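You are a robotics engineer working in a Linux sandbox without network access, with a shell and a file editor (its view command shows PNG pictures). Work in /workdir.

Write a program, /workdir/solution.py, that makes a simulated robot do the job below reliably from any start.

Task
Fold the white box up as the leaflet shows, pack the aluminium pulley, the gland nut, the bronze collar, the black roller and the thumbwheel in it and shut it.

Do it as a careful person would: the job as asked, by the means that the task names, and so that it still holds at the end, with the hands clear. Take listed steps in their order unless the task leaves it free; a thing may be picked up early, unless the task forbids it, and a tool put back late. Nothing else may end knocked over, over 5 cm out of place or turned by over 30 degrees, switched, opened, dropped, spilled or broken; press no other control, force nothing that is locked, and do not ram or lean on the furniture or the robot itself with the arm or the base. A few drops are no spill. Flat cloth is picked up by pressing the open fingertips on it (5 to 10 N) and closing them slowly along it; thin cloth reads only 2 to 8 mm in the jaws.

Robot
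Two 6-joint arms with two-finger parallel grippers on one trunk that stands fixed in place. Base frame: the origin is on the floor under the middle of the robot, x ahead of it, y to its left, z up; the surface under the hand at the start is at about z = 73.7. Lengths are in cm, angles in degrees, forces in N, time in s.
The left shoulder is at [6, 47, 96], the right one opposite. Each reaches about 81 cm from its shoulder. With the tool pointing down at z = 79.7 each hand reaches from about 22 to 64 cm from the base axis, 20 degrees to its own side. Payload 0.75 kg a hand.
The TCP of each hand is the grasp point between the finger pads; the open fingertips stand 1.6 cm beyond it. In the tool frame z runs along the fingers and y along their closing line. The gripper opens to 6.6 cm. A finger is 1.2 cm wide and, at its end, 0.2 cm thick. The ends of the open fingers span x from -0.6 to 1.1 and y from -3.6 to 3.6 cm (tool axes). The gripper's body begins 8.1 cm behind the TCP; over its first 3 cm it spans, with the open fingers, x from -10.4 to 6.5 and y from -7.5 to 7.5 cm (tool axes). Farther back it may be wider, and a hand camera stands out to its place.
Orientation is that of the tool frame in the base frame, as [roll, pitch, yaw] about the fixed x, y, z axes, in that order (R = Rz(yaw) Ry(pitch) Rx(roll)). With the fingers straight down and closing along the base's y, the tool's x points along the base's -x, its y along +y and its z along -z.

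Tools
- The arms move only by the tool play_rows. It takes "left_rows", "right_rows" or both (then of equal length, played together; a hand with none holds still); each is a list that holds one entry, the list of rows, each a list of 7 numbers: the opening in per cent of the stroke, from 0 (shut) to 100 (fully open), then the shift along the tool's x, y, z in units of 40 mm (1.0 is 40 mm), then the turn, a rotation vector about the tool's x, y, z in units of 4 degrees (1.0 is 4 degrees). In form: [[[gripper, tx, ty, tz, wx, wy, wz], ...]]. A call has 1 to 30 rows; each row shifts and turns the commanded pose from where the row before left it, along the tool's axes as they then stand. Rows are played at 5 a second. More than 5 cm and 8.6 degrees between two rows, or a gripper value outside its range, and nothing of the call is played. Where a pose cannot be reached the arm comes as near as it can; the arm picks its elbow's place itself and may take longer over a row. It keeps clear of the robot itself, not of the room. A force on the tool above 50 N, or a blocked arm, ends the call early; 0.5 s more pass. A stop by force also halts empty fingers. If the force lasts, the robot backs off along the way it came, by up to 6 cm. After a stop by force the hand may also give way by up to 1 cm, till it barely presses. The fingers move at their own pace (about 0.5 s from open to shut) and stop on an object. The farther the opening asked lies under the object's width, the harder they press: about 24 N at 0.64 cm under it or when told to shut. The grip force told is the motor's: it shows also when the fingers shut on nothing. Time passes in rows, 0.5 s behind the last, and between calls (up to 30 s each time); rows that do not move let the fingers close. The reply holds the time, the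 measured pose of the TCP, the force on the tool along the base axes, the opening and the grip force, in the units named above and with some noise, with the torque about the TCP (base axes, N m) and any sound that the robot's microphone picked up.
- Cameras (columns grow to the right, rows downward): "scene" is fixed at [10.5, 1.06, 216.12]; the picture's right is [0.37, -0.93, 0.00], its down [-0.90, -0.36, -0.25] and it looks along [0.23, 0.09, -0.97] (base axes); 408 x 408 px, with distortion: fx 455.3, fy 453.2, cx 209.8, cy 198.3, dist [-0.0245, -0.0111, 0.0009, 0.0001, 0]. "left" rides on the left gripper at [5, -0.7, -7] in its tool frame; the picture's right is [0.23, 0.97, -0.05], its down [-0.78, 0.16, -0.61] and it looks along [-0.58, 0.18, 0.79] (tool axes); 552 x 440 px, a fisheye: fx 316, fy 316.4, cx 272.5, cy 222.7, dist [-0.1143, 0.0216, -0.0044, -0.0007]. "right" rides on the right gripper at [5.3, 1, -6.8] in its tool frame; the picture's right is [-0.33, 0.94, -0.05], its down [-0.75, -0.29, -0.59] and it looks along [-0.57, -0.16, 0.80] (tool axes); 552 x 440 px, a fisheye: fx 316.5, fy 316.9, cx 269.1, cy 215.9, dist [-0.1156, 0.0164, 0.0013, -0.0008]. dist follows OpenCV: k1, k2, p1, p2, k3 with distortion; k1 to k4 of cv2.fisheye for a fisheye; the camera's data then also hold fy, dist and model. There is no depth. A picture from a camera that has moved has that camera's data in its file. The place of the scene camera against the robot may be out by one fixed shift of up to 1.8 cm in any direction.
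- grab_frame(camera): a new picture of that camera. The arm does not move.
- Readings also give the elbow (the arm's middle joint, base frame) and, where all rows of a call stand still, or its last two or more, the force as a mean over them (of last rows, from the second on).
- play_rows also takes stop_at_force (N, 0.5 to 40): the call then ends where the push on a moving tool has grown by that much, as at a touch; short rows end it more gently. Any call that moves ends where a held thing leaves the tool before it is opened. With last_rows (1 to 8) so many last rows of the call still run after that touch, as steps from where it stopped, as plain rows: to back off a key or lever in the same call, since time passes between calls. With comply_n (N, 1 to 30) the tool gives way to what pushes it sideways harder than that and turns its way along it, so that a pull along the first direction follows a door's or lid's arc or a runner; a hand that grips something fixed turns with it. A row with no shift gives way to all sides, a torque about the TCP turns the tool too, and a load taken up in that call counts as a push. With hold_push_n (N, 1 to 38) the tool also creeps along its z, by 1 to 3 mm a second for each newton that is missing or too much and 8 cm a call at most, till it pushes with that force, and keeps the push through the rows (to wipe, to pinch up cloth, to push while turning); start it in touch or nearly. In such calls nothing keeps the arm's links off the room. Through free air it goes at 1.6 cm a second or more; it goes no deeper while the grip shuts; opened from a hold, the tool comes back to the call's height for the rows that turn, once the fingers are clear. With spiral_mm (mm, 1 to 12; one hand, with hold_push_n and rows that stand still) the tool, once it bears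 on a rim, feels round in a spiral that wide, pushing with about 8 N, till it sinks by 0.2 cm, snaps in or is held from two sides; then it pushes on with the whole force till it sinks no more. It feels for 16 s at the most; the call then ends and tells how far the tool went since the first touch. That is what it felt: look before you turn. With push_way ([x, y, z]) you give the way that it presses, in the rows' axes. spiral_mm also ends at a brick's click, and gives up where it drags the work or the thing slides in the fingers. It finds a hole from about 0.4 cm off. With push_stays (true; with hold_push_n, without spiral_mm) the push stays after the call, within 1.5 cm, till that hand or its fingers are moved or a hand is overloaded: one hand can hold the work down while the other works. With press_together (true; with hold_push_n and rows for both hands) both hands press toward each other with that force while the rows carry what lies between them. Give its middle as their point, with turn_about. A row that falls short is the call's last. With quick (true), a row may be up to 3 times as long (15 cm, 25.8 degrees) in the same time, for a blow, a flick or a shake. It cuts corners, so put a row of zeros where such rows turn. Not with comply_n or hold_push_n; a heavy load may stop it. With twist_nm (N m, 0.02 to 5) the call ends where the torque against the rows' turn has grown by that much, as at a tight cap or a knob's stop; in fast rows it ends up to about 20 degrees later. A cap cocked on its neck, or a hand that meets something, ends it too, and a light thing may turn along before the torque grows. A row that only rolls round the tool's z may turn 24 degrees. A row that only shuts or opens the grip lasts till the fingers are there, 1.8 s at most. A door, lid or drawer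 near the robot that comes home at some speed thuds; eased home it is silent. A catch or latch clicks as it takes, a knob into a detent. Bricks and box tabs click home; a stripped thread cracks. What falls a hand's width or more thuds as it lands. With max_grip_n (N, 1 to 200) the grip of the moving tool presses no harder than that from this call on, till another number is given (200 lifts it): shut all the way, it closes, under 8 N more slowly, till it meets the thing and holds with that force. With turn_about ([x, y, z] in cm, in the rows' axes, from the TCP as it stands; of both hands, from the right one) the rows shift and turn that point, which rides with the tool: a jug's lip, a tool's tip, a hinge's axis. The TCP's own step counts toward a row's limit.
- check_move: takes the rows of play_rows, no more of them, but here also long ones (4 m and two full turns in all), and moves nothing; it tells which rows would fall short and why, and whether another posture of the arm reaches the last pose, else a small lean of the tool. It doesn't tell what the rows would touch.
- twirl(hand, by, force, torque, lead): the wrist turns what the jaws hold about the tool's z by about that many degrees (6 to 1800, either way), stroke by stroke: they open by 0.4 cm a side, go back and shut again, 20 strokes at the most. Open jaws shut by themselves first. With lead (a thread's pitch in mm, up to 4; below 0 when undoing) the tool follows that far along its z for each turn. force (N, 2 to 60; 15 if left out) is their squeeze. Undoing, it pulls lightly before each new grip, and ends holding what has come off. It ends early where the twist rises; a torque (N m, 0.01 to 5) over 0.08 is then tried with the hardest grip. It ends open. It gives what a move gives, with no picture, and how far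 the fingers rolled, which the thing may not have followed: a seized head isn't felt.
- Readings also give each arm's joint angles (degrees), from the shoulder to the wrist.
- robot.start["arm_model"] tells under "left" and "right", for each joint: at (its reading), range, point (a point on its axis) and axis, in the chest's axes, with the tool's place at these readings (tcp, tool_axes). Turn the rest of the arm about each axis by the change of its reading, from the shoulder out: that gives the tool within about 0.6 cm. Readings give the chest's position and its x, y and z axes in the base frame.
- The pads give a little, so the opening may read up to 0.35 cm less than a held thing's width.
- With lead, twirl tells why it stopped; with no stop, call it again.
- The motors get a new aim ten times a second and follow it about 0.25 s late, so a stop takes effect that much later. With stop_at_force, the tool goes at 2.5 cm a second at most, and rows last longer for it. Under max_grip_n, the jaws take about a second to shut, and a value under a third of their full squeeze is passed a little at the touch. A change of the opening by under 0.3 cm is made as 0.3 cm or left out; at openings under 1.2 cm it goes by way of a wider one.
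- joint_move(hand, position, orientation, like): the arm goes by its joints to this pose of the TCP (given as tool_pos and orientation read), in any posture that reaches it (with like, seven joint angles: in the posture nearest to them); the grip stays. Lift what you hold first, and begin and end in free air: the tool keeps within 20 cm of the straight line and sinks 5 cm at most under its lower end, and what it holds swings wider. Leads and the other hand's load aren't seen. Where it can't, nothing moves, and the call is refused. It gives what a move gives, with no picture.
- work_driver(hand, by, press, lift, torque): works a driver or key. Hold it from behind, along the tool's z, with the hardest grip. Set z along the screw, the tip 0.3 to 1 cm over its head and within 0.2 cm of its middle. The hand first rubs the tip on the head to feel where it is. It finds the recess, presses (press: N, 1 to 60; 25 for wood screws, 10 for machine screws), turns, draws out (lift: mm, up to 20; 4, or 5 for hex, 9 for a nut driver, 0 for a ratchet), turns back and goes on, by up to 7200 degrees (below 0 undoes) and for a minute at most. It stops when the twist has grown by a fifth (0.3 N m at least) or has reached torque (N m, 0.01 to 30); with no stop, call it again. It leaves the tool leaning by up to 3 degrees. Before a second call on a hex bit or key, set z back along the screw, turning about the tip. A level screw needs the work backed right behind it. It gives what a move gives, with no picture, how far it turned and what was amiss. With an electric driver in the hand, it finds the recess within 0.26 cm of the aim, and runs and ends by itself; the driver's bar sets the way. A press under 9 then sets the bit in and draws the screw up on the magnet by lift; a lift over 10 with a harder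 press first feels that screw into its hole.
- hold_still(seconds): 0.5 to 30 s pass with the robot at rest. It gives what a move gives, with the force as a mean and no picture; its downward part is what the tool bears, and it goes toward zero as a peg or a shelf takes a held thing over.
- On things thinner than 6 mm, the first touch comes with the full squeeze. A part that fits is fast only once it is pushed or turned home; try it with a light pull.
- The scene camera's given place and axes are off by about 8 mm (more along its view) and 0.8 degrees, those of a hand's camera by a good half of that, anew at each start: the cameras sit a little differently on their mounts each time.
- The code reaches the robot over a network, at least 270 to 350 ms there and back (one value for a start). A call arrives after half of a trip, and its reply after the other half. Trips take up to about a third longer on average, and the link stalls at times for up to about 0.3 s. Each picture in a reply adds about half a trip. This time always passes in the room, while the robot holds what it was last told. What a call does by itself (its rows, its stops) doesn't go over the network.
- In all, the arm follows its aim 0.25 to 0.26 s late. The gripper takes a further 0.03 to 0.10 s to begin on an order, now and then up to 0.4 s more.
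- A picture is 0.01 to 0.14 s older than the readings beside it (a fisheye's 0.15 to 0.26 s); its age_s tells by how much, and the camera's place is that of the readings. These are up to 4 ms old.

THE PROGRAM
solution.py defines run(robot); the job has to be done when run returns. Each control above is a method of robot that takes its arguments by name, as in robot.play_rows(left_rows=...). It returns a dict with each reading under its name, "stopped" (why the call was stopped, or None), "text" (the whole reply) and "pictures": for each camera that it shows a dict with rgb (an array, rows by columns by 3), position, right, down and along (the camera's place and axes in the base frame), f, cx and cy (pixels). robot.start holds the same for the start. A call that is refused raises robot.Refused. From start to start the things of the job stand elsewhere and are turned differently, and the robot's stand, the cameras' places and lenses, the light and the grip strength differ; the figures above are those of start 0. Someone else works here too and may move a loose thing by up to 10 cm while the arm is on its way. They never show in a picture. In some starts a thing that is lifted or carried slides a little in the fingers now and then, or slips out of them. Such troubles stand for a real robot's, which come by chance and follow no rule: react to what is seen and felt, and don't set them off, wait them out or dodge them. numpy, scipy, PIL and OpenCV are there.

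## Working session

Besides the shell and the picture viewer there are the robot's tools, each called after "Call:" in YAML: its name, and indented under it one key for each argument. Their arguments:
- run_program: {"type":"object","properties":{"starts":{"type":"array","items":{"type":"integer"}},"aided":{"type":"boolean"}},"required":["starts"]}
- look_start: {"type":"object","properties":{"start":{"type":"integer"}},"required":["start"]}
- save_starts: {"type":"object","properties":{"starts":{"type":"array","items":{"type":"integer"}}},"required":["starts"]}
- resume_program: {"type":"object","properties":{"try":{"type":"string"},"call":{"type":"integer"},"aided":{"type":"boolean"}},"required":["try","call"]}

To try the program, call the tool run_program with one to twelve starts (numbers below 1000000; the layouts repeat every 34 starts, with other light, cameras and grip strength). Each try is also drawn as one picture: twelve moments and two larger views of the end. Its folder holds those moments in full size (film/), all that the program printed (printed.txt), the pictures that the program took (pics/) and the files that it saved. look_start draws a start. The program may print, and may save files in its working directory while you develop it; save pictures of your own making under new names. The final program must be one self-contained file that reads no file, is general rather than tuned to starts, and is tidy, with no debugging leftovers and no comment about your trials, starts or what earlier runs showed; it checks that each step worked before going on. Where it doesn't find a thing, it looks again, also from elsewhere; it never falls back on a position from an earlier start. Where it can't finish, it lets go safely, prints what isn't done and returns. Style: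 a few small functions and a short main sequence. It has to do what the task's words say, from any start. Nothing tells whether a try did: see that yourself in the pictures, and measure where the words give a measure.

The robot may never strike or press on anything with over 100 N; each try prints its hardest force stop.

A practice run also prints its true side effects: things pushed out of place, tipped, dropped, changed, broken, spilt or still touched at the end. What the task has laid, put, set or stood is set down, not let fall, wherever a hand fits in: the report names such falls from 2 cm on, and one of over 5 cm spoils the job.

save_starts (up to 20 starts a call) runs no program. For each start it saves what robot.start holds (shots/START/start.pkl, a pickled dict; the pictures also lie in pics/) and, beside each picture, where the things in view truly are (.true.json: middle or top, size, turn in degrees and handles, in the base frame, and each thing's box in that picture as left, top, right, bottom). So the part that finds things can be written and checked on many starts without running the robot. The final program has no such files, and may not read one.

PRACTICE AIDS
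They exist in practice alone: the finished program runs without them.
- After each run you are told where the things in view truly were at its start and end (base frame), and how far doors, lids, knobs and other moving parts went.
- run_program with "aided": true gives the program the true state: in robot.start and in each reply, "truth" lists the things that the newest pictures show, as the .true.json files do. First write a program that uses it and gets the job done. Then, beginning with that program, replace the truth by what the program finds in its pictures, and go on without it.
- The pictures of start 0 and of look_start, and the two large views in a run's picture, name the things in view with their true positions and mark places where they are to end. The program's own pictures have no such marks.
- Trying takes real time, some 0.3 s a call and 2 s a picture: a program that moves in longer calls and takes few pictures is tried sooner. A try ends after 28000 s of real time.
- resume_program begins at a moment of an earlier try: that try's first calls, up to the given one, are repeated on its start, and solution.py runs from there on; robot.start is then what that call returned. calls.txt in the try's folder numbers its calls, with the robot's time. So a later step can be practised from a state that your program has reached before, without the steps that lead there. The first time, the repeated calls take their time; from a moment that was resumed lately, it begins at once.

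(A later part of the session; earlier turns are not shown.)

Call:
run_program:
  starts: [158,160,161,162,163,165,166,167,168,169,180,198]

```text
start 158: the program ran to its end; ended at 1360 s after 655 calls; force stops 0; side effects: none; picture: runs/067_start158/film.png
truly, at the start (base frame, cm): white box middle [46.7, -14.0, 73.8], turned 24.0 degrees; aluminium pulley middle [51.3, -40.4, 74.6], turned 27.0 degrees; white box inside top [46.6, -13.9, 74.0], turned 24.0 degrees; gland nut middle [65.5, -40.1, 74.6], turned -12.0 degrees; bronze collar middle [33.7, -34.4, 74.7], turned 106.0 degrees; black roller middle [48.6, 20.3, 74.6], turned -4.0 degrees; thumbwheel middle [46.4, 32.3, 74.5], turned 136.0 degrees; white box left front ear middle [39.6, -29.1, 73.8], turned to -0.0 degrees (shut 90.0, open 0.0); white box wall top middle [52.3, -26.4, 73.8], turned to -0.0 degrees (shut 90.0, open 0.0); white box inner wall middle [53.5, -29.0, 73.8], turned to -0.0 degrees (shut 90.0, open 0.0); white box front wall middle [51.1, -23.8, 73.8], turned to -0.0 degrees (shut 90.0, open 0.0); white box left side middle [35.1, -19.3, 73.8], turned to 0.0 degrees (shut 90.0, open 0.0); white box left lid wing middle [27.3, 0.5, 73.8], turned to 0.0 degrees (shut 90.0, open 0.0); white box lid middle [38.1, 5.0, 73.8], turned to -0.0 degrees (shut 90.0, open 0.0); white box lid flap middle [34.0, 13.9, 73.8], turned to 0.0 degrees (shut 90.0, open 0.0); white box left back ear middle [30.7, -9.6, 73.8], turned to 0.0 degrees (shut 90.0, open 0.0)
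truly, at the end (base frame, cm): white box inside top [39.7, 1.3, 74.0], turned 1.0 degrees
truly, parts that move: white box left front ear turns from 90 (shut) to 0 (open) degrees: -0 at the start, -78.9 to 162.3 on the way, 89.6 at the end; white box wall top turns from 90 (shut) to 0 (open) degrees: -0 at the start, -0.2 to 97.3 on the way, 89.1 at the end; white box inner wall turns from 90 (shut) to 0 (open) degrees: -0 at the start, -0 to 110 on the way, 90.1 at the end; white box front wall turns from 90 (shut) to 0 (open) degrees: -0 at the start, -3.8 to 90.5 on the way, 89.4 at the end; white box left side turns from 90 (shut) to 0 (open) degrees: 0 at the start, 0 to 161.5 on the way, 89.7 at the end; white box left lid wing turns from 90 (shut) to 0 (open) degrees: 0 at the start, 0 to 154.1 on the way, 90.3 at the end; white box lid turns from 90 (shut) to 0 (open) degrees: -0 at the start, -0 to 93.7 on the way, 93.7 at the end; white box lid flap turns from 90 (shut) to 0 (open) degrees: 0 at the start, -29 to 126.1 on the way, 86.2 at the end

start 160: the program ran to its end; ended at 1298 s after 630 calls; force stops 0; side effects: none; picture: runs/067_start160/film.png
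truly, at the start (base frame, cm): white box middle [47.5, -4.1, 74.3], turned 9.0 degrees; aluminium pulley middle [62.8, -35.3, 75.0], turned -177.0 degrees; white box inside top [47.5, -4.0, 74.4], turned 9.0 degrees; gland nut middle [52.9, 30.6, 75.0], turned -113.0 degrees; bronze collar middle [49.8, -34.4, 75.1], turned -91.0 degrees; black roller middle [40.4, -26.3, 75.0], turned 124.0 degrees; thumbwheel middle [66.1, 35.2, 75.0], turned 0.0 degrees; white box left lid wing middle [32.6, 15.0, 74.3], turned to 0.0 degrees (shut 90.0, open 0.0); white box left back ear middle [33.3, 4.4, 74.3], turned to 0.0 degrees (shut 90.0, open 0.0); white box lid middle [44.1, 16.5, 74.3], turned to 0.0 degrees (shut 90.0, open 0.0); white box back wall middle [45.8, 6.5, 74.3], turned to -0.0 degrees (shut 90.0, open 0.0); white box left front ear middle [36.7, -16.8, 74.3], turned to -0.0 degrees (shut 90.0, open 0.0); white box left side middle [35.0, -6.2, 74.3], turned to 0.0 degrees (shut 90.0, open 0.0); white box inner wall middle [50.2, -20.4, 74.3], turned to -0.0 degrees (shut 90.0, open 0.0); white box lid flap middle [42.6, 26.2, 74.3], turned to 0.0 degrees (shut 90.0, open 0.0); white box wall top middle [49.7, -17.6, 74.3], turned to -0.0 degrees (shut 90.0, open 0.0)
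truly, at the end (base frame, cm): white box inside top [42.2, 0.9, 74.4], turned 2.0 degrees
truly, parts that move: white box left lid wing turns from 90 (shut) to 0 (open) degrees: 0 at the start, 0 to 155.5 on the way, 90.8 at the end; white box left back ear turns from 90 (shut) to 0 (open) degrees: 0 at the start, -78.9 to 161.2 on the way, 89.5 at the end; white box lid turns from 90 (shut) to 0 (open) degrees: 0 at the start, 0 to 93.8 on the way, 93.8 at the end; white box back wall turns from 90 (shut) to 0 (open) degrees: -0 at the start, -4.2 to 90.5 on the way, 88.7 at the end; white box left front ear turns from 90 (shut) to 0 (open) degrees: -0 at the start, -78.9 to 160.9 on the way, 89.6 at the end; white box left side turns from 90 (shut) to 0 (open) degrees: 0 at the start, -0.8 to 161.3 on the way, 89.8 at the end; white box inner wall turns from 90 (shut) to 0 (open) degrees: -0 at the start, -0 to 110.1 on the way, 88.8 at the end; white box lid flap turns from 90 (shut) to 0 (open) degrees: 0 at the start, -30.1 to 126.2 on the way, 86.1 at the end

start 161: the program ran to its end; ended at 1529 s after 721 calls; force stops 0; side effects: none; picture: runs/067_start161/film.png
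truly, at the start (base frame, cm): white box middle [44.1, -1.0, 73.2], turned 3.0 degrees; aluminium pulley middle [32.0, -22.0, 74.0], turned 62.0 degrees; white box inside top [44.1, -0.8, 73.4], turned 3.0 degrees; gland nut middle [56.4, -35.6, 74.0], turned -27.0 degrees; bronze collar middle [58.7, 30.0, 74.1], turned -69.0 degrees; black roller middle [56.8, -28.7, 74.0], turned -156.0 degrees; thumbwheel middle [42.0, 38.4, 73.9], turned 19.0 degrees; white box left back ear middle [30.8, 9.0, 73.2], turned to 0.0 degrees (shut 90.0, open 0.0); white box left front ear middle [32.0, -12.4, 73.2], turned to -0.0 degrees (shut 90.0, open 0.0); white box left lid wing middle [31.2, 19.6, 73.2], turned to 0.0 degrees (shut 90.0, open 0.0); white box back wall middle [43.5, 9.7, 73.2], turned to -0.0 degrees (shut 90.0, open 0.0); white box lid middle [42.9, 19.9, 73.2], turned to 0.0 degrees (shut 90.0, open 0.0); white box left side middle [31.4, -1.7, 73.2], turned to 0.0 degrees (shut 90.0, open 0.0); white box inner wall middle [45.0, -17.4, 73.2], turned to -0.0 degrees (shut 90.0, open 0.0); white box wall top middle [44.8, -14.6, 73.2], turned to -0.0 degrees (shut 90.0, open 0.0); white box front wall middle [44.7, -11.7, 73.2], turned to -0.0 degrees (shut 90.0, open 0.0)
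truly, at the end (base frame, cm): white box inside top [38.5, 2.4, 73.4], turned -3.0 degrees
truly, parts that move: white box left back ear turns from 90 (shut) to 0 (open) degrees: 0 at the start, -78.9 to 161.7 on the way, 89.6 at the end; white box left front ear turns from 90 (shut) to 0 (open) degrees: -0 at the start, -78.9 to 161.4 on the way, 89.6 at the end; white box left lid wing turns from 90 (shut) to 0 (open) degrees: 0 at the start, 0 to 154.4 on the way, 89.1 at the end; white box back wall turns from 90 (shut) to 0 (open) degrees: -0 at the start, -3.1 to 90.5 on the way, 89.4 at the end; white box lid turns from 90 (shut) to 0 (open) degrees: 0 at the start, 0 to 92 on the way, 92 at the end; white box left side turns from 90 (shut) to 0 (open) degrees: 0 at the start, 0 to 161.2 on the way, 90.2 at the end; white box inner wall turns from 90 (shut) to 0 (open) degrees: -0 at the start, -0 to 110.1 on the way, 90.6 at the end; white box wall top turns from 90 (shut) to 0 (open) degrees: -0 at the start, -0.2 to 95.9 on the way, 88.6 at the end

start 162: the program ran to its end; ended at 1593 s after 790 calls; force stops 0; side effects: none; picture: runs/067_start162/film.png
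truly, at the start (base frame, cm): white box middle [42.8, 2.3, 74.6], turned -8.0 degrees; aluminium pulley middle [48.0, 50.9, 75.4], turned 6.0 degrees; white box inside top [42.8, 2.5, 74.8], turned -8.0 degrees; gland nut middle [56.4, -17.7, 75.4], turned 128.0 degrees; bronze collar middle [38.9, -23.7, 75.5], turned -175.0 degrees; black roller middle [28.3, -14.6, 75.4], turned 78.0 degrees; thumbwheel middle [66.9, 27.1, 75.3], turned -73.0 degrees; white box left front ear middle [28.7, -6.6, 74.6], turned to -0.0 degrees (shut 90.0, open 0.0); white box left side middle [30.1, 4.0, 74.6], turned to 0.0 degrees (shut 90.0, open 0.0); white box left back ear middle [31.6, 14.6, 74.6], turned to 0.0 degrees (shut 90.0, open 0.0); white box left lid wing middle [34.0, 25.0, 74.6], turned to 0.0 degrees (shut 90.0, open 0.0); white box front wall middle [41.3, -8.3, 74.6], turned to -0.0 degrees (shut 90.0, open 0.0); white box wall top middle [40.9, -11.2, 74.6], turned to -0.0 degrees (shut 90.0, open 0.0); white box inner wall middle [40.5, -14.0, 74.6], turned to -0.0 degrees (shut 90.0, open 0.0); white box back wall middle [44.2, 13.0, 74.6], turned to -0.0 degrees (shut 90.0, open 0.0); white box lid middle [45.6, 23.1, 74.6], turned to 0.0 degrees (shut 90.0, open 0.0)
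truly, at the end (base frame, cm): white box middle [35.4, 2.5, 74.6], turned -8.0 degrees; white box inside top [35.4, 2.7, 74.8], turned -8.0 degrees; white box back wall middle [36.6, 10.7, 77.2], turned to 87.7 degrees (shut 90.0, open 0.0)
truly, parts that move: white box left front ear turns from 90 (shut) to 0 (open) degrees: -0 at the start, -74.5 to 160.1 on the way, 89.6 at the end; white box left side turns from 90 (shut) to 0 (open) degrees: 0 at the start, 0 to 160 on the way, 90 at the end; white box left back ear turns from 90 (shut) to 0 (open) degrees: 0 at the start, -74.4 to 162 on the way, 89.5 at the end; white box left lid wing turns from 90 (shut) to 0 (open) degrees: 0 at the start, 0 to 154.7 on the way, 90.5 at the end; white box front wall turns from 90 (shut) to 0 (open) degrees: -0 at the start, -2.3 to 90.5 on the way, 89.4 at the end; white box wall top turns from 90 (shut) to 0 (open) degrees: -0 at the start, -0.2 to 97.5 on the way, 90.2 at the end; white box inner wall turns from 90 (shut) to 0 (open) degrees: -0 at the start, -0 to 109.4 on the way, 89 at the end; white box back wall turns from 90 (shut) to 0 (open) degrees: -0 at the start, -1.8 to 90.5 on the way, 87.7 at the end

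start 163: the program ran to its end; ended at 1317 s after 617 calls; force stops 0; side effects: none; picture: runs/067_start163/film.png
truly, at the start (base frame, cm): white box middle [37.9, -6.2, 73.5], turned 164.0 degrees; aluminium pulley middle [41.7, -40.4, 74.3], turned -12.0 degrees; white box inside top [37.9, -6.3, 73.7], turned 164.0 degrees; gland nut middle [32.3, 17.8, 74.3], turned -68.0 degrees; bronze collar middle [30.1, -44.7, 74.4], turned -178.0 degrees; black roller middle [44.2, -46.6, 74.3], turned 158.0 degrees; thumbwheel middle [59.1, -7.5, 74.2], turned 159.0 degrees; white box right side middle [25.7, -2.7, 73.5], turned to 0.0 degrees (shut 90.0, open 0.0); white box right front ear middle [28.7, 7.7, 73.5], turned to -0.0 degrees (shut 90.0, open 0.0); white box right back ear middle [22.8, -12.9, 73.5], turned to 0.0 degrees (shut 90.0, open 0.0); white box front wall middle [40.9, 4.1, 73.5], turned to -0.0 degrees (shut 90.0, open 0.0); white box back wall middle [35.0, -16.5, 73.5], turned to -0.0 degrees (shut 90.0, open 0.0); white box wall top middle [41.7, 6.9, 73.5], turned to -0.0 degrees (shut 90.0, open 0.0); white box inner wall middle [42.5, 9.6, 73.5], turned to -0.0 degrees (shut 90.0, open 0.0); white box left lid wing middle [43.3, -29.8, 73.5], turned to 0.0 degrees (shut 90.0, open 0.0); white box lid flap middle [29.5, -35.7, 73.5], turned to 0.0 degrees (shut 90.0, open 0.0)
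truly, at the end (base frame, cm): white box middle [33.1, -1.8, 73.5], turned -173.0 degrees; white box inside top [33.1, -2.0, 73.7], turned -173.0 degrees
truly, parts that move: white box right side turns from 90 (shut) to 0 (open) degrees: 0 at the start, 0 to 160.4 on the way, 90 at the end; white box right front ear turns from 90 (shut) to 0 (open) degrees: -0 at the start, -75.8 to 160.9 on the way, 89.6 at the end; white box right back ear turns from 90 (shut) to 0 (open) degrees: 0 at the start, -75.8 to 163.6 on the way, 89.5 at the end; white box front wall turns from 90 (shut) to 0 (open) degrees: -0 at the start, -4.8 to 90.6 on the way, 89.4 at the end; white box back wall turns from 90 (shut) to 0 (open) degrees: -0 at the start, -1.5 to 90.5 on the way, 87.7 at the end; white box wall top turns from 90 (shut) to 0 (open) degrees: -0 at the start, -0.1 to 97.6 on the way, 90.1 at the end; white box inner wall turns from 90 (shut) to 0 (open) degrees: -0 at the start, -0 to 110.7 on the way, 89.1 at the end; white box left lid wing turns from 90 (shut) to 0 (open) degrees: 0 at the start, 0 to 155.4 on the way, 90.9 at the end

start 165: the program ran to its end; ended at 1255 s after 603 calls; force stops 0; side effects: none; picture: runs/067_start165/film.png
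truly, at the start (base frame, cm): white box middle [32.9, -18.2, 73.9], turned -11.0 degrees; aluminium pulley middle [35.7, 22.7, 74.6], turned 30.0 degrees; white box inside top [32.9, -18.0, 74.0], turned -11.0 degrees; gland nut middle [54.5, 19.8, 74.6], turned 160.0 degrees; bronze collar middle [32.5, -49.8, 74.7], turned -122.0 degrees; black roller middle [28.3, -42.8, 74.6], turned 29.0 degrees; thumbwheel middle [48.0, -38.6, 74.6], turned -39.0 degrees; white box left lid wing middle [25.5, 4.9, 73.9], turned to 0.0 degrees (shut 90.0, open 0.0); white box left back ear middle [22.4, -5.3, 73.9], turned to 0.0 degrees (shut 90.0, open 0.0); white box back wall middle [34.9, -7.6, 73.9], turned to -0.0 degrees (shut 90.0, open 0.0); white box lid middle [36.9, 2.4, 73.9], turned to 0.0 degrees (shut 90.0, open 0.0); white box left side middle [20.4, -15.7, 73.9], turned to 0.0 degrees (shut 90.0, open 0.0); white box lid flap middle [38.7, 12.0, 73.9], turned to 0.0 degrees (shut 90.0, open 0.0); white box right lid wing middle [48.4, 0.5, 73.9], turned to 0.0 degrees (shut 90.0, open 0.0); white box right back ear middle [47.4, -10.1, 73.9], turned to 0.0 degrees (shut 90.0, open 0.0); white box inner wall middle [29.7, -34.3, 73.9], turned to -0.0 degrees (shut 90.0, open 0.0)
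truly, at the end (base frame, cm): white box inside top [32.9, 1.0, 74.0], turned -2.0 degrees
truly, parts that move: white box left lid wing turns from 90 (shut) to 0 (open) degrees: 0 at the start, 0 to 152.8 on the way, 89.5 at the end; white box left back ear turns from 90 (shut) to 0 (open) degrees: 0 at the start, -77.4 to 159.6 on the way, 89.5 at the end; white box back wall turns from 90 (shut) to 0 (open) degrees: -0 at the start, -1.4 to 90.5 on the way, 87.7 at the end; white box lid turns from 90 (shut) to 0 (open) degrees: 0 at the start, 0 to 94.8 on the way, 94.8 at the end; white box left side turns from 90 (shut) to 0 (open) degrees: 0 at the start, 0 to 160.8 on the way, 90 at the end; white box lid flap turns from 90 (shut) to 0 (open) degrees: 0 at the start, -38.2 to 125.7 on the way, 84.9 at the end; white box right lid wing turns from 90 (shut) to 0 (open) degrees: 0 at the start, 0 to 154.5 on the way, 90.1 at the end; white box right back ear turns from 90 (shut) to 0 (open) degrees: 0 at the start, -76.9 to 158.5 on the way, 89.5 at the end

start 166: the program ran to its end; ended at 1318 s after 629 calls; force stops 0; side effects: none; picture: runs/067_start166/film.png
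truly, at the start (base frame, cm): white box middle [35.9, -4.0, 73.4], turned 1.0 degrees; aluminium pulley middle [28.9, -34.8, 74.1], turned 72.0 degrees; white box inside top [35.9, -3.8, 73.5], turned 1.0 degrees; gland nut middle [50.5, 39.0, 74.1], turned -65.0 degrees; bronze collar middle [56.7, -38.1, 74.2], turned -22.0 degrees; black roller middle [39.8, 32.3, 74.1], turned 122.0 degrees; thumbwheel middle [49.5, -32.0, 74.1], turned 165.0 degrees; white box lid middle [35.5, 17.0, 73.4], turned to 0.0 degrees (shut 90.0, open 0.0); white box back wall middle [35.7, 6.8, 73.4], turned to -0.0 degrees (shut 90.0, open 0.0); white box left lid wing middle [23.8, 17.1, 73.4], turned to 0.0 degrees (shut 90.0, open 0.0); white box left back ear middle [23.0, 6.5, 73.4], turned to 0.0 degrees (shut 90.0, open 0.0); white box lid flap middle [35.3, 26.7, 73.4], turned to 0.0 degrees (shut 90.0, open 0.0); white box right lid wing middle [47.2, 17.5, 73.4], turned to 0.0 degrees (shut 90.0, open 0.0); white box right back ear middle [48.4, 7.0, 73.4], turned to 0.0 degrees (shut 90.0, open 0.0); white box left side middle [23.2, -4.2, 73.4], turned to 0.0 degrees (shut 90.0, open 0.0); white box inner wall middle [36.2, -20.4, 73.4], turned to -0.0 degrees (shut 90.0, open 0.0)
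truly, at the end (base frame, cm): white box inside top [34.9, 3.5, 73.5], turned -6.0 degrees; white box back wall middle [35.7, 11.6, 75.9], turned to 88.1 degrees (shut 90.0, open 0.0)
truly, parts that move: white box lid turns from 90 (shut) to 0 (open) degrees: 0 at the start, 0 to 94.4 on the way, 94.4 at the end; white box back wall turns from 90 (shut) to 0 (open) degrees: -0 at the start, -2.2 to 90.5 on the way, 88.1 at the end; white box left lid wing turns from 90 (shut) to 0 (open) degrees: 0 at the start, 0 to 153.7 on the way, 88.5 at the end; white box left back ear turns from 90 (shut) to 0 (open) degrees: 0 at the start, -77.8 to 160.2 on the way, 89.5 at the end; white box lid flap turns from 90 (shut) to 0 (open) degrees: 0 at the start, -32.4 to 125.2 on the way, 85.5 at the end; white box right lid wing turns from 90 (shut) to 0 (open) degrees: 0 at the start, -0.4 to 155.1 on the way, 90.6 at the end; white box right back ear turns from 90 (shut) to 0 (open) degrees: 0 at the start, -74.1 to 158.1 on the way, 89.5 at the end; white box left side turns from 90 (shut) to 0 (open) degrees: 0 at the start, 0 to 161 on the way, 90 at the end

start 167: the program ran to its end; ended at 1436 s after 690 calls; force stops 0; side effects: none; picture: runs/067_start167/film.png
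truly, at the start (base frame, cm): white box middle [45.8, -13.9, 74.4], turned -155.0 degrees; aluminium pulley middle [61.9, -45.5, 75.1], turned -70.0 degrees; white box inside top [45.9, -14.1, 74.5], turned -155.0 degrees; gland nut middle [36.1, 15.5, 75.1], turned 136.0 degrees; bronze collar middle [33.7, -41.3, 75.2], turned -22.0 degrees; black roller middle [43.6, 13.7, 75.1], turned 175.0 degrees; thumbwheel middle [37.7, -47.1, 75.1], turned -9.0 degrees; white box right front ear middle [29.8, -9.6, 74.4], turned to -0.0 degrees (shut 90.0, open 0.0); white box right lid wing middle [44.3, -38.1, 74.4], turned to 0.0 degrees (shut 90.0, open 0.0); white box inner wall middle [38.8, 1.0, 74.4], turned to 0.0 degrees (shut 90.0, open 0.0); white box wall top middle [40.0, -1.6, 74.4], turned to -0.0 degrees (shut 90.0, open 0.0); white box front wall middle [41.3, -4.2, 74.4], turned to -0.0 degrees (shut 90.0, open 0.0); white box right back ear middle [38.9, -29.0, 74.4], turned to 0.0 degrees (shut 90.0, open 0.0); white box right side middle [34.3, -19.3, 74.4], turned to 0.0 degrees (shut 90.0, open 0.0); white box lid middle [54.8, -32.9, 74.4], turned to 0.0 degrees (shut 90.0, open 0.0); white box lid flap middle [58.9, -41.7, 74.4], turned to 0.0 degrees (shut 90.0, open 0.0)
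truly, at the end (base frame, cm): white box inside top [39.2, -1.3, 74.5], turned 178.0 degrees
truly, parts that move: white box right front ear turns from 90 (shut) to 0 (open) degrees: -0 at the start, -78.9 to 158.2 on the way, 89.6 at the end; white box right lid wing turns from 90 (shut) to 0 (open) degrees: 0 at the start, 0 to 155.8 on the way, 90.5 at the end; white box inner wall turns from 90 (shut) to 0 (open) degrees: 0 at the start, 0 to 110.1 on the way, 87.6 at the end; white box wall top turns from 90 (shut) to 0 (open) degrees: -0 at the start, -0.2 to 98.5 on the way, 91.6 at the end; white box front wall turns from 90 (shut) to 0 (open) degrees: -0 at the start, -4.1 to 91 on the way, 89.4 at the end; white box right back ear turns from 90 (shut) to 0 (open) degrees: 0 at the start, -78.9 to 160.2 on the way, 89.6 at the end; white box right side turns from 90 (shut) to 0 (open) degrees: 0 at the start, 0 to 161.4 on the way, 89.5 at the end; white box lid turns from 90 (shut) to 0 (open) degrees: 0 at the start, -0.2 to 92.7 on the way, 92.7 at the end

start 168: the program ran to its end; ended at 1566 s after 747 calls; force stops 1, the hardest at 50 N; side effects: none; picture: runs/067_start168/film.png
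truly, at the start (base frame, cm): white box middle [44.4, 8.6, 74.2], turned 16.0 degrees; aluminium pulley middle [42.2, -21.2, 74.9], turned -144.0 degrees; white box inside top [44.3, 8.8, 74.3], turned 16.0 degrees; gland nut middle [60.3, 32.2, 74.9], turned -13.0 degrees; bronze collar middle [27.7, -11.3, 75.0], turned -39.0 degrees; black roller middle [40.8, 47.7, 74.9], turned 113.0 degrees; thumbwheel middle [56.1, -10.6, 74.9], turned 125.0 degrees; white box left front ear middle [35.0, -5.1, 74.2], turned to -0.0 degrees (shut 90.0, open 0.0); white box left side middle [32.1, 5.2, 74.2], turned to 0.0 degrees (shut 90.0, open 0.0); white box front wall middle [47.2, -1.7, 74.2], turned to -0.0 degrees (shut 90.0, open 0.0); white box wall top middle [48.0, -4.5, 74.2], turned to -0.0 degrees (shut 90.0, open 0.0); white box inner wall middle [48.8, -7.2, 74.2], turned to -0.0 degrees (shut 90.0, open 0.0); white box left back ear middle [29.3, 15.5, 74.2], turned to 0.0 degrees (shut 90.0, open 0.0); white box back wall middle [41.5, 19.0, 74.2], turned to -0.0 degrees (shut 90.0, open 0.0); white box left lid wing middle [27.4, 26.0, 74.2], turned to 0.0 degrees (shut 90.0, open 0.0); white box lid middle [38.8, 28.8, 74.2], turned to -0.0 degrees (shut 90.0, open 0.0)
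truly, at the end (base frame, cm): white box middle [34.7, 2.7, 74.2], turned -8.0 degrees; white box inside top [34.7, 2.9, 74.3], turned -8.0 degrees; white box back wall middle [35.8, 10.9, 76.7], turned to 88.0 degrees (shut 90.0, open 0.0)
truly, parts that move: white box left front ear turns from 90 (shut) to 0 (open) degrees: -0 at the start, -76.7 to 160.5 on the way, 89.6 at the end; white box left side turns from 90 (shut) to 0 (open) degrees: 0 at the start, 0 to 160.5 on the way, 89.8 at the end; white box front wall turns from 90 (shut) to 0 (open) degrees: -0 at the start, -3.3 to 90.5 on the way, 89.5 at the end; white box wall top turns from 90 (shut) to 0 (open) degrees: -0 at the start, -0.2 to 97.5 on the way, 83.8 at the end; white box inner wall turns from 90 (shut) to 0 (open) degrees: -0 at the start, -0 to 110.6 on the way, 95.3 at the end; white box left back ear turns from 90 (shut) to 0 (open) degrees: 0 at the start, -76.6 to 161.9 on the way, 89.5 at the end; white box back wall turns from 90 (shut) to 0 (open) degrees: -0 at the start, -1.5 to 90.5 on the way, 88 at the end; white box left lid wing turns from 90 (shut) to 0 (open) degrees: 0 at the start, 0 to 155.3 on the way, 90.5 at the end

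start 169: the program ran to its end; ended at 1430 s after 674 calls; force stops 1, the hardest at 50 N; side effects: none; picture: runs/067_start169/film.png
truly, at the start (base frame, cm): white box middle [36.2, -4.0, 73.9], turned -14.0 degrees; aluminium pulley middle [41.4, 38.1, 74.6], turned 138.0 degrees; white box inside top [36.2, -3.8, 74.0], turned -14.0 degrees; gland nut middle [23.5, 44.4, 74.6], turned 172.0 degrees; bronze collar middle [31.3, -27.0, 74.7], turned -46.0 degrees; black roller middle [54.8, -20.8, 74.6], turned -105.0 degrees; thumbwheel middle [45.8, -26.6, 74.6], turned 16.0 degrees; white box left lid wing middle [30.1, 19.5, 73.9], turned to 0.0 degrees (shut 90.0, open 0.0); white box front wall middle [33.6, -14.4, 73.9], turned to -0.0 degrees (shut 90.0, open 0.0); white box left back ear middle [26.5, 9.4, 73.9], turned to 0.0 degrees (shut 90.0, open 0.0); white box wall top middle [32.9, -17.2, 73.9], turned to -0.0 degrees (shut 90.0, open 0.0); white box lid middle [41.3, 16.3, 73.9], turned to 0.0 degrees (shut 90.0, open 0.0); white box back wall middle [38.8, 6.4, 73.9], turned to -0.0 degrees (shut 90.0, open 0.0); white box inner wall middle [32.2, -20.0, 73.9], turned to -0.0 degrees (shut 90.0, open 0.0); white box left front ear middle [21.3, -11.3, 73.9], turned to -0.0 degrees (shut 90.0, open 0.0); white box right front ear middle [45.9, -17.5, 73.9], turned to -0.0 degrees (shut 90.0, open 0.0)
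truly, at the end (base frame, cm): white box middle [34.7, 1.6, 73.9], turned -1.0 degrees; white box inside top [34.7, 1.8, 74.0], turned -1.0 degrees
truly, parts that move: white box left lid wing turns from 90 (shut) to 0 (open) degrees: 0 at the start, 0 to 153.8 on the way, 90.4 at the end; white box front wall turns from 90 (shut) to 0 (open) degrees: -0 at the start, -0.9 to 90.6 on the way, 89.4 at the end; white box left back ear turns from 90 (shut) to 0 (open) degrees: 0 at the start, -76.4 to 159.6 on the way, 89.6 at the end; white box wall top turns from 90 (shut) to 0 (open) degrees: -0 at the start, -0.3 to 98.3 on the way, 89.3 at the end; white box lid turns from 90 (shut) to 0 (open) degrees: 0 at the start, 0 to 92.8 on the way, 92.8 at the end; white box back wall turns from 90 (shut) to 0 (open) degrees: -0 at the start, -0.8 to 90.5 on the way, 89.7 at the end; white box inner wall turns from 90 (shut) to 0 (open) degrees: -0 at the start, -0 to 110.6 on the way, 89.9 at the end; white box left front ear turns from 90 (shut) to 0 (open) degrees: -0 at the start, -76.4 to 160.2 on the way, 89.6 at the end

start 180: the program ran to its end; ended at 1397 s after 656 calls; force stops 0; side effects: none; picture: runs/067_start180/film.png
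truly, at the start (base frame, cm): white box middle [43.3, 2.2, 73.2], turned 0.0 degrees; aluminium pulley middle [31.8, 33.6, 74.0], turned -11.0 degrees; white box inside top [43.3, 2.4, 73.4], turned 0.0 degrees; gland nut middle [35.7, -20.8, 74.0], turned 179.0 degrees; bronze collar middle [32.6, 43.3, 74.1], turned -45.0 degrees; black roller middle [51.7, -25.6, 74.0], turned 5.0 degrees; thumbwheel middle [51.8, -33.1, 73.9], turned -58.0 degrees; white box wall top middle [43.2, -11.4, 73.2], turned to -0.0 degrees (shut 90.0, open 0.0); white box inner wall middle [43.2, -14.2, 73.2], turned to -0.0 degrees (shut 90.0, open 0.0); white box front wall middle [43.2, -8.5, 73.2], turned to -0.0 degrees (shut 90.0, open 0.0); white box left front ear middle [30.5, -8.4, 73.2], turned to -0.0 degrees (shut 90.0, open 0.0); white box lid middle [43.4, 23.1, 73.2], turned to 0.0 degrees (shut 90.0, open 0.0); white box right front ear middle [55.9, -8.6, 73.2], turned to -0.0 degrees (shut 90.0, open 0.0); white box left side middle [30.6, 2.3, 73.2], turned to 0.0 degrees (shut 90.0, open 0.0); white box left lid wing middle [31.8, 23.5, 73.2], turned to 0.0 degrees (shut 90.0, open 0.0); white box back wall middle [43.4, 12.9, 73.2], turned to -0.0 degrees (shut 90.0, open 0.0)
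truly, at the end (base frame, cm): white box middle [37.0, 3.1, 73.2], turned -6.0 degrees; white box inside top [37.0, 3.3, 73.4], turned -6.0 degrees; white box left back ear middle [30.6, 11.7, 75.8], turned to 89.6 degrees (shut 90.0, open 0.0)
truly, parts that move: white box wall top turns from 90 (shut) to 0 (open) degrees: -0 at the start, -0.3 to 98.2 on the way, 90.5 at the end; white box inner wall turns from 90 (shut) to 0 (open) degrees: -0 at the start, -0 to 110 on the way, 88.7 at the end; white box front wall turns from 90 (shut) to 0 (open) degrees: -0 at the start, -1.7 to 90.6 on the way, 89.4 at the end; white box left front ear turns from 90 (shut) to 0 (open) degrees: -0 at the start, -76.2 to 160.3 on the way, 89.6 at the end; white box lid turns from 90 (shut) to 0 (open) degrees: 0 at the start, -0.3 to 92.7 on the way, 92.7 at the end; white box right front ear turns from 90 (shut) to 0 (open) degrees: -0 at the start, -77 to 157.7 on the way, 89.6 at the end; white box left side turns from 90 (shut) to 0 (open) degrees: 0 at the start, 0 to 160.5 on the way, 89.5 at the end; white box left lid wing turns from 90 (shut) to 0 (open) degrees: 0 at the start, 0 to 154.1 on the way, 90.4 at the end

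start 198: the program ran to its end; ended at 1345 s after 618 calls; force stops 0; side effects: none; picture: runs/067_start198/film.png
truly, at the start (base frame, cm): white box middle [37.4, 3.2, 73.5], turned 35.0 degrees; aluminium pulley middle [31.1, 38.6, 74.3], turned -122.0 degrees; white box inside top [37.3, 3.3, 73.7], turned 35.0 degrees; gland nut middle [39.9, 38.4, 74.3], turned 97.0 degrees; bronze collar middle [26.8, -18.7, 74.4], turned 15.0 degrees; black roller middle [34.0, -29.8, 74.3], turned 106.0 degrees; thumbwheel middle [57.3, -29.4, 74.2], turned 80.0 degrees; white box left front ear middle [33.2, -12.9, 73.5], turned to -0.0 degrees (shut 90.0, open 0.0); white box inner wall middle [46.9, -10.3, 73.5], turned to -0.0 degrees (shut 90.0, open 0.0); white box wall top middle [45.2, -8.0, 73.5], turned to -0.0 degrees (shut 90.0, open 0.0); white box front wall middle [43.6, -5.6, 73.5], turned to -0.0 degrees (shut 90.0, open 0.0); white box left side middle [27.0, -4.1, 73.5], turned to 0.0 degrees (shut 90.0, open 0.0); white box back wall middle [31.2, 11.9, 73.5], turned to -0.0 degrees (shut 90.0, open 0.0); white box lid middle [25.3, 20.3, 73.5], turned to -0.0 degrees (shut 90.0, open 0.0); white box right back ear middle [41.6, 19.2, 73.5], turned to 0.0 degrees (shut 90.0, open 0.0); white box right lid wing middle [34.7, 27.3, 73.5], turned to 0.0 degrees (shut 90.0, open 0.0)
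truly, at the end (base frame, cm): white box middle [33.8, 1.9, 73.5], turned -1.0 degrees; white box inside top [33.8, 2.0, 73.7], turned -1.0 degrees
truly, parts that move: white box left front ear turns from 90 (shut) to 0 (open) degrees: -0 at the start, -71.8 to 160.8 on the way, 89.6 at the end; white box inner wall turns from 90 (shut) to 0 (open) degrees: -0 at the start, -0 to 110.2 on the way, 85.3 at the end; white box wall top turns from 90 (shut) to 0 (open) degrees: -0 at the start, -0.2 to 97.3 on the way, 93.8 at the end; white box front wall turns from 90 (shut) to 0 (open) degrees: -0 at the start, -2.3 to 90.5 on the way, 89.5 at the end; white box left side turns from 90 (shut) to 0 (open) degrees: 0 at the start, 0 to 159.3 on the way, 90 at the end; white box back wall turns from 90 (shut) to 0 (open) degrees: -0 at the start, -2.3 to 90.5 on the way, 87.7 at the end; white box lid turns from 90 (shut) to 0 (open) degrees: -0 at the start, -0.1 to 94.8 on the way, 94.8 at the end; white box right back ear turns from 90 (shut) to 0 (open) degrees: 0 at the start, -76.8 to 157.1 on the way, 89.5 at the end
```

```bash
cd /workdir; wc -c runs/067_*/printed.txt; cat tmp/ends2.py; python tmp/ends2.py 067; for s in 168 169; do echo == $s; grep -n -i -B4 -A6 'stop' runs/067_start$s/calls.txt | cut -c1-200 | head -30; done; head -5 runs/067_start168/calls.txt | cut -c1-200
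```

```text
0 runs/067_start158/printed.txt
0 runs/067_start160/printed.txt
0 runs/067_start161/printed.txt
0 runs/067_start162/printed.txt
0 runs/067_start163/printed.txt
0 runs/067_start165/printed.txt
0 runs/067_start166/printed.txt
0 runs/067_start167/printed.txt
0 runs/067_start168/printed.txt
0 runs/067_start169/printed.txt
0 runs/067_start180/printed.txt
0 runs/067_start198/printed.txt
0 total
exec(open('/workdir/tmp/p.py').read())
ims=[]
for d in sorted(glob.glob(f'runs/{sys.argv[1]}_start*')):
    P=sorted(glob.glob(d+'/pics/*.png'),key=lambda p:int(os.path.basename(p).split('_')[0]))
    for p in (P[-4],P[-1]):
        im=cv2.imread(p)[0:260,106:446].copy(); cv2.putText(im,d[-3:],(5,20),0,.7,(0,255,255),2); ims.append(im[...,::-1])
sheet(ims,4)
== 168
== 169
1 0.2 s grab_frame
2 0.8 s grab_frame
3 3.2 s joint_move
4 5.2 s joint_move
5 6.7 s play_rows
```

View /workdir/tmp/v.png

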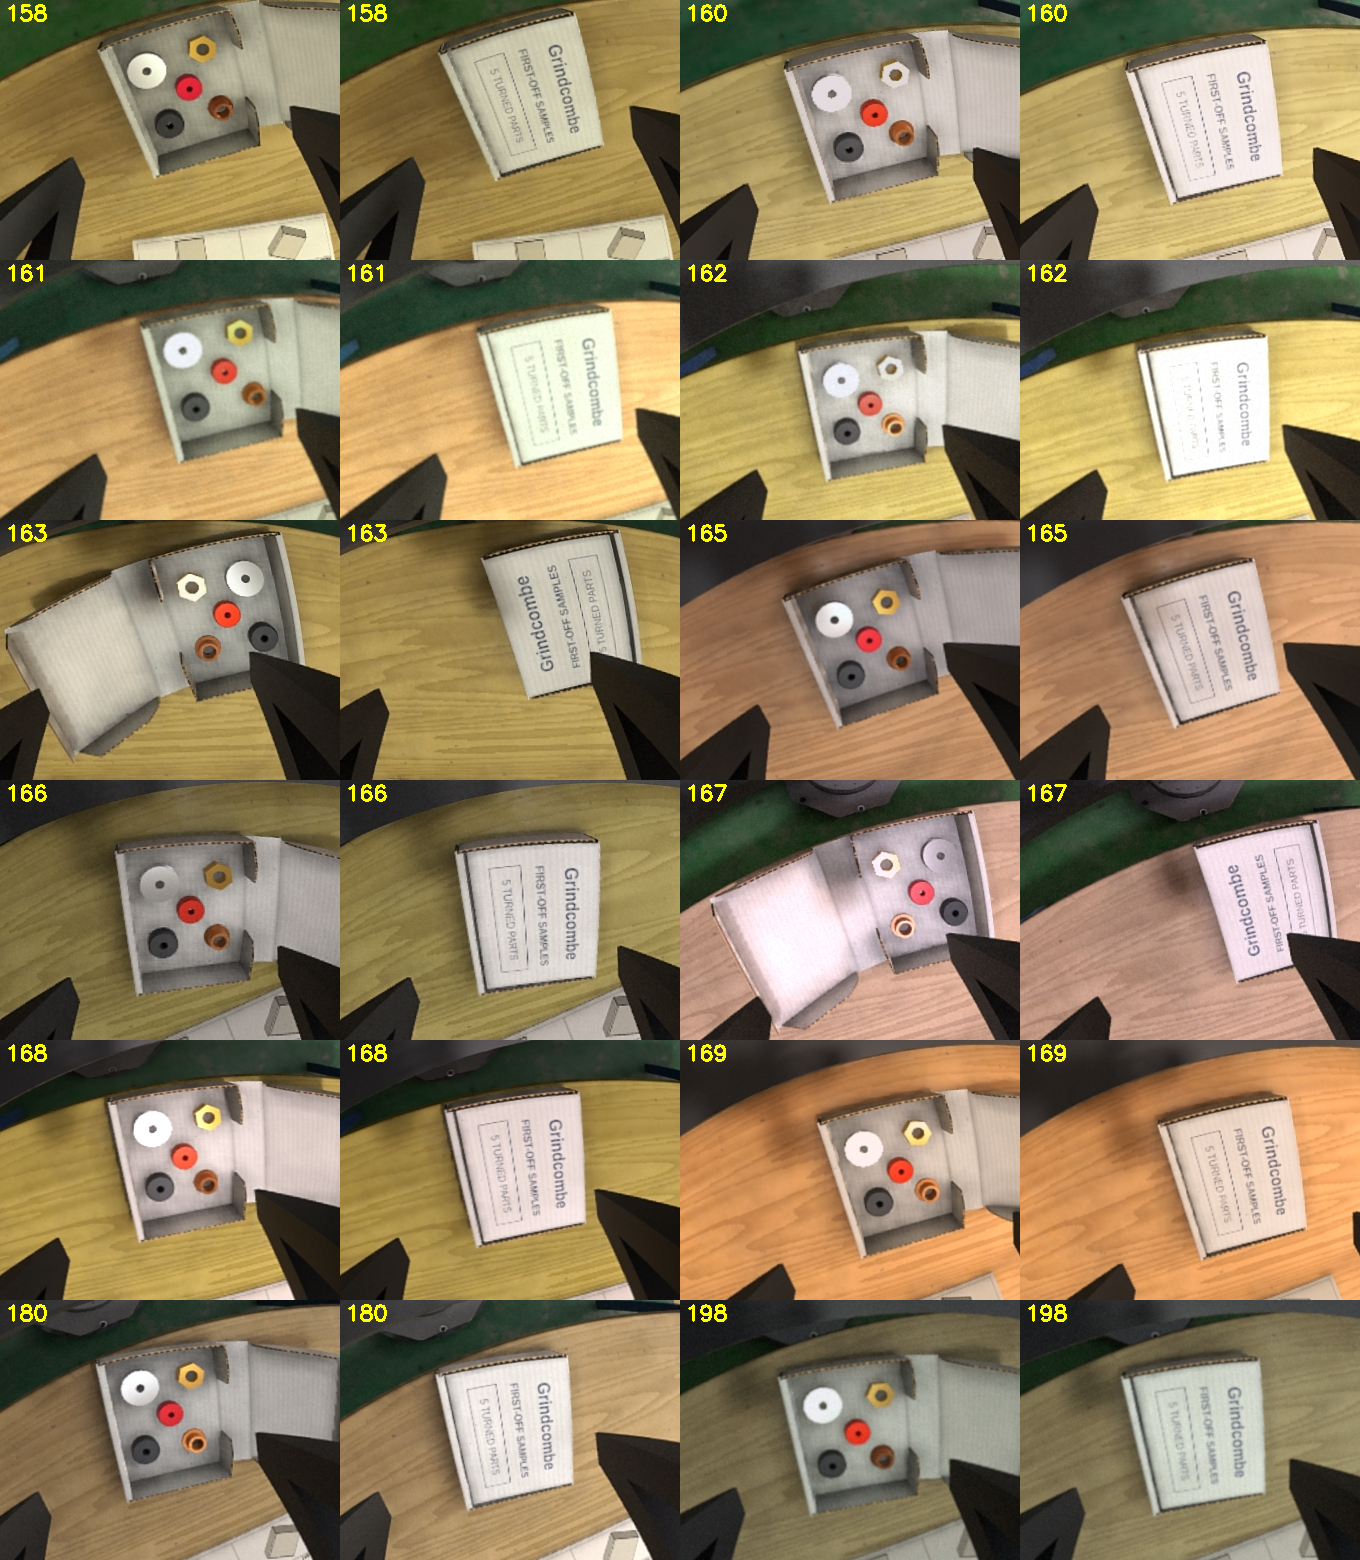

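```bash
cd /workdir && for s in 160 168 169; do echo == $s; awk '{k=substr($4,1,1); if(k==p){n++}else{ if(p=="p"&&n>2) printf "p%d@%d(%d) ",n,c,t; n=1;p=k;c=$1;t=$2}} END{print ""}' runs/067_start$s/calls.txt; done; for k in 063_start125 064_start145; do echo == $k; grep -B9 -A3 'STUCK.*[Ff]orce' runs/$k/log.txt | cut -c1-220; done; cat tmp/lat.py
```

```text
== 160
p5@79(120) p5@89(141) p3@97(161) p13@115(197) p3@139(248) p15@157(283) p5@188(345) p5@209(395) p3@226(436) p5@244(470) p3@261(512) p5@279(547) p33@300(596) p3@344(684) p10@362(718) p5@389(788) p5@411(845) p3@428(891) p5@446(926) p3@463(971) p3@475(997) p7@491(1025) p7@511(1064) p7@531(1103) p7@551(1142) p7@571(1180) p3@588(1217) p14@606(1257) 
== 168
p5@79(123) p5@89(144) p5@99(166) p3@107(187) p11@125(225) p14@154(286) p5@182(343) p3@189(362) p14@207(399) p5@237(460) p5@258(510) p3@275(552) p5@293(588) p3@310(630) p5@327(665) p43@348(714) p7@409(836) p15@434(885) p3@460(940) p10@478(975) p3@500(1037) p5@518(1073) p5@540(1130) p3@557(1176) p5@575(1212) p3@592(1257) p7@608(1285) p7@628(1325) p7@648(1365) p7@668(1405) p7@688(1445) p3@705(1483) p14@723(1522) 
== 169
p5@79(126) p5@89(149) p13@101(177) p5@128(232) p5@138(253) p3@145(272) p12@163(311) p5@191(371) p5@212(421) p3@229(464) p5@247(500) p3@264(543) p5@281(579) p37@302(629) p13@357(742) p15@388(800) p3@414(856) p10@432(892) p5@459(964) p3@476(1011) p5@494(1048) p5@516(1106) p7@536(1152) p5@559(1196) p7@569(1217) p7@589(1258) p6@609(1298) p7@628(1335) p14@650(1386) 
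== 063_start125
708 r[0.4 -8.2 3.0] e[0.44 -0.35 0.13] F[-7 -5 13] w3.6  
709 r[0.5 -8.2 2.0] e[0.57 -0.48 0.01] F[-7 -5 10] w3.6  
710 r[0.5 -8.0 1.7] e[0.59 -0.30 0.17] F[-6 -4 11] w3.6  
712 r[0.6 -7.9 1.4] e[0.62 -0.11 0.36] F[-7 -4 11] w3.6  
714 r[0.5 -7.5 1.6] e[0.42 0.37 0.24] F[10 21 -8] w1.9  
716 l[0.3 4.7 0.6] e[0.16 -0.07 0.11] F[2 -9 24] w3.3  
718 r[0.5 -7.7 1.7] e[0.51 0.22 0.34] F[4 29 -10] w1.4  
720 r[0.5 -8.0 1.7] e[0.55 -0.08 0.31] F[1 29 -10] w0.8  
722 r[0.5 -8.0 1.6] e[0.53 -0.14 0.20] F[0 0 -1] w1.2  stopped in row 6 (left hand): the force on the tool passed its limit at 50 N (the readings are from after the stop); the commanded pose is now the measured one stopp
   STUCK stopped in row 6 (left hand): the force on the tool passed its limit at 50 N (the readings are from after the stop); the commanded pose is now the measured one
724  
725 r[-0.7 -9.0 11.1] e[0.30 0.25 -0.28] F[9 9 -3] w6.6  
727 r[-14.1 -38.1 31.0] e[0.36 0.22 0.22] F[7 2 3] w6.6  
== 064_start145
792 r[0.0 -6.8 5.0] e[0.01 0.12 -0.03] F[0 -3 -8] w6.6  
793 r[0.0 -5.8 5.4] e[0.05 -0.07 -0.03] F[-8 -10 6] w6.6  
795 r[0.1 -6.7 4.6] e[0.05 0.27 0.11] F[2 -1 6] w3.7  
797 r[0.2 -7.7 3.1] e[0.18 0.12 0.23] F[-4 -1 9] w3.8  
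798 r[0.2 -8.5 1.8] e[0.37 -0.80 -0.27] F[-7 -3 9] w3.7  
799 r[0.2 -8.3 1.3] e[0.35 -0.67 -0.19] F[-8 -6 6] w3.7  
800 r[0.2 -8.2 1.0] e[0.32 -0.50 -0.11] F[-7 -7 5] w3.7  
802 l[0.1 4.5 0.5] e[0.03 -0.13 0.06] F[-3 -2 25] w3.3 r[-0.1 -7.9 1.2] e[-0.05 -0.07 -0.22] F[8 19 -12] w0.8  
804 r[-0.1 -8.1 1.1] e[-0.01 -0.31 -0.30] F[-4 -5 1] w1.2  stopped in row 4 (left hand): the force on the tool passed its limit at 50 N (the readings are from after the stop); the commanded pose is now the measured one s
   STUCK stopped in row 4 (left hand): the force on the tool passed its limit at 50 N (the readings are from after the stop); the commanded pose is now the measured one
806  
807 r[-1.2 -9.0 10.6] e[0.26 0.24 -0.32] F[9 9 -3] w6.6  
809 r[-14.6 -37.5 31.0] e[0.34 0.09 0.20] F[7 2 3] w6.6  
import sys,glob,re
for run in sys.argv[1:]:
  for d in sorted(glob.glob(f'/workdir/runs/{run}_start*')):
    t=open(d+'/log.txt').read()
    if 'STEP front wall' not in t: continue
    t=t.split('STEP front wall',1)[1].split('STEP back wall')[0]
    for att in t.split('glance')[1:]:
        out=[]
        for l in att.split('\n'):
            for m in re.finditer(r'[lr]\[(\S+) (\S+) (\S+)\] e\[.*?\] F\[(\S+) (\S+) (\S+)\] w(\S+)',l):
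                x,y,z,fx,fy,fz,w=map(float,m.groups())
                if y<-5 and w<3: out.append(f'{w}@{z}({abs(fy):.0f},{fz:.0f})')
            if 'click,' in l or 'heard' in l: out.append('CLICK')
            if 'STUCK' in l: out.append('X')
            if ' look ' in l: out.append(' '.join(re.findall(r'[FTI]=\d+',l)))
        print(d[-3:],' '.join(out).replace('F=90 T=90 I=90',''))
```

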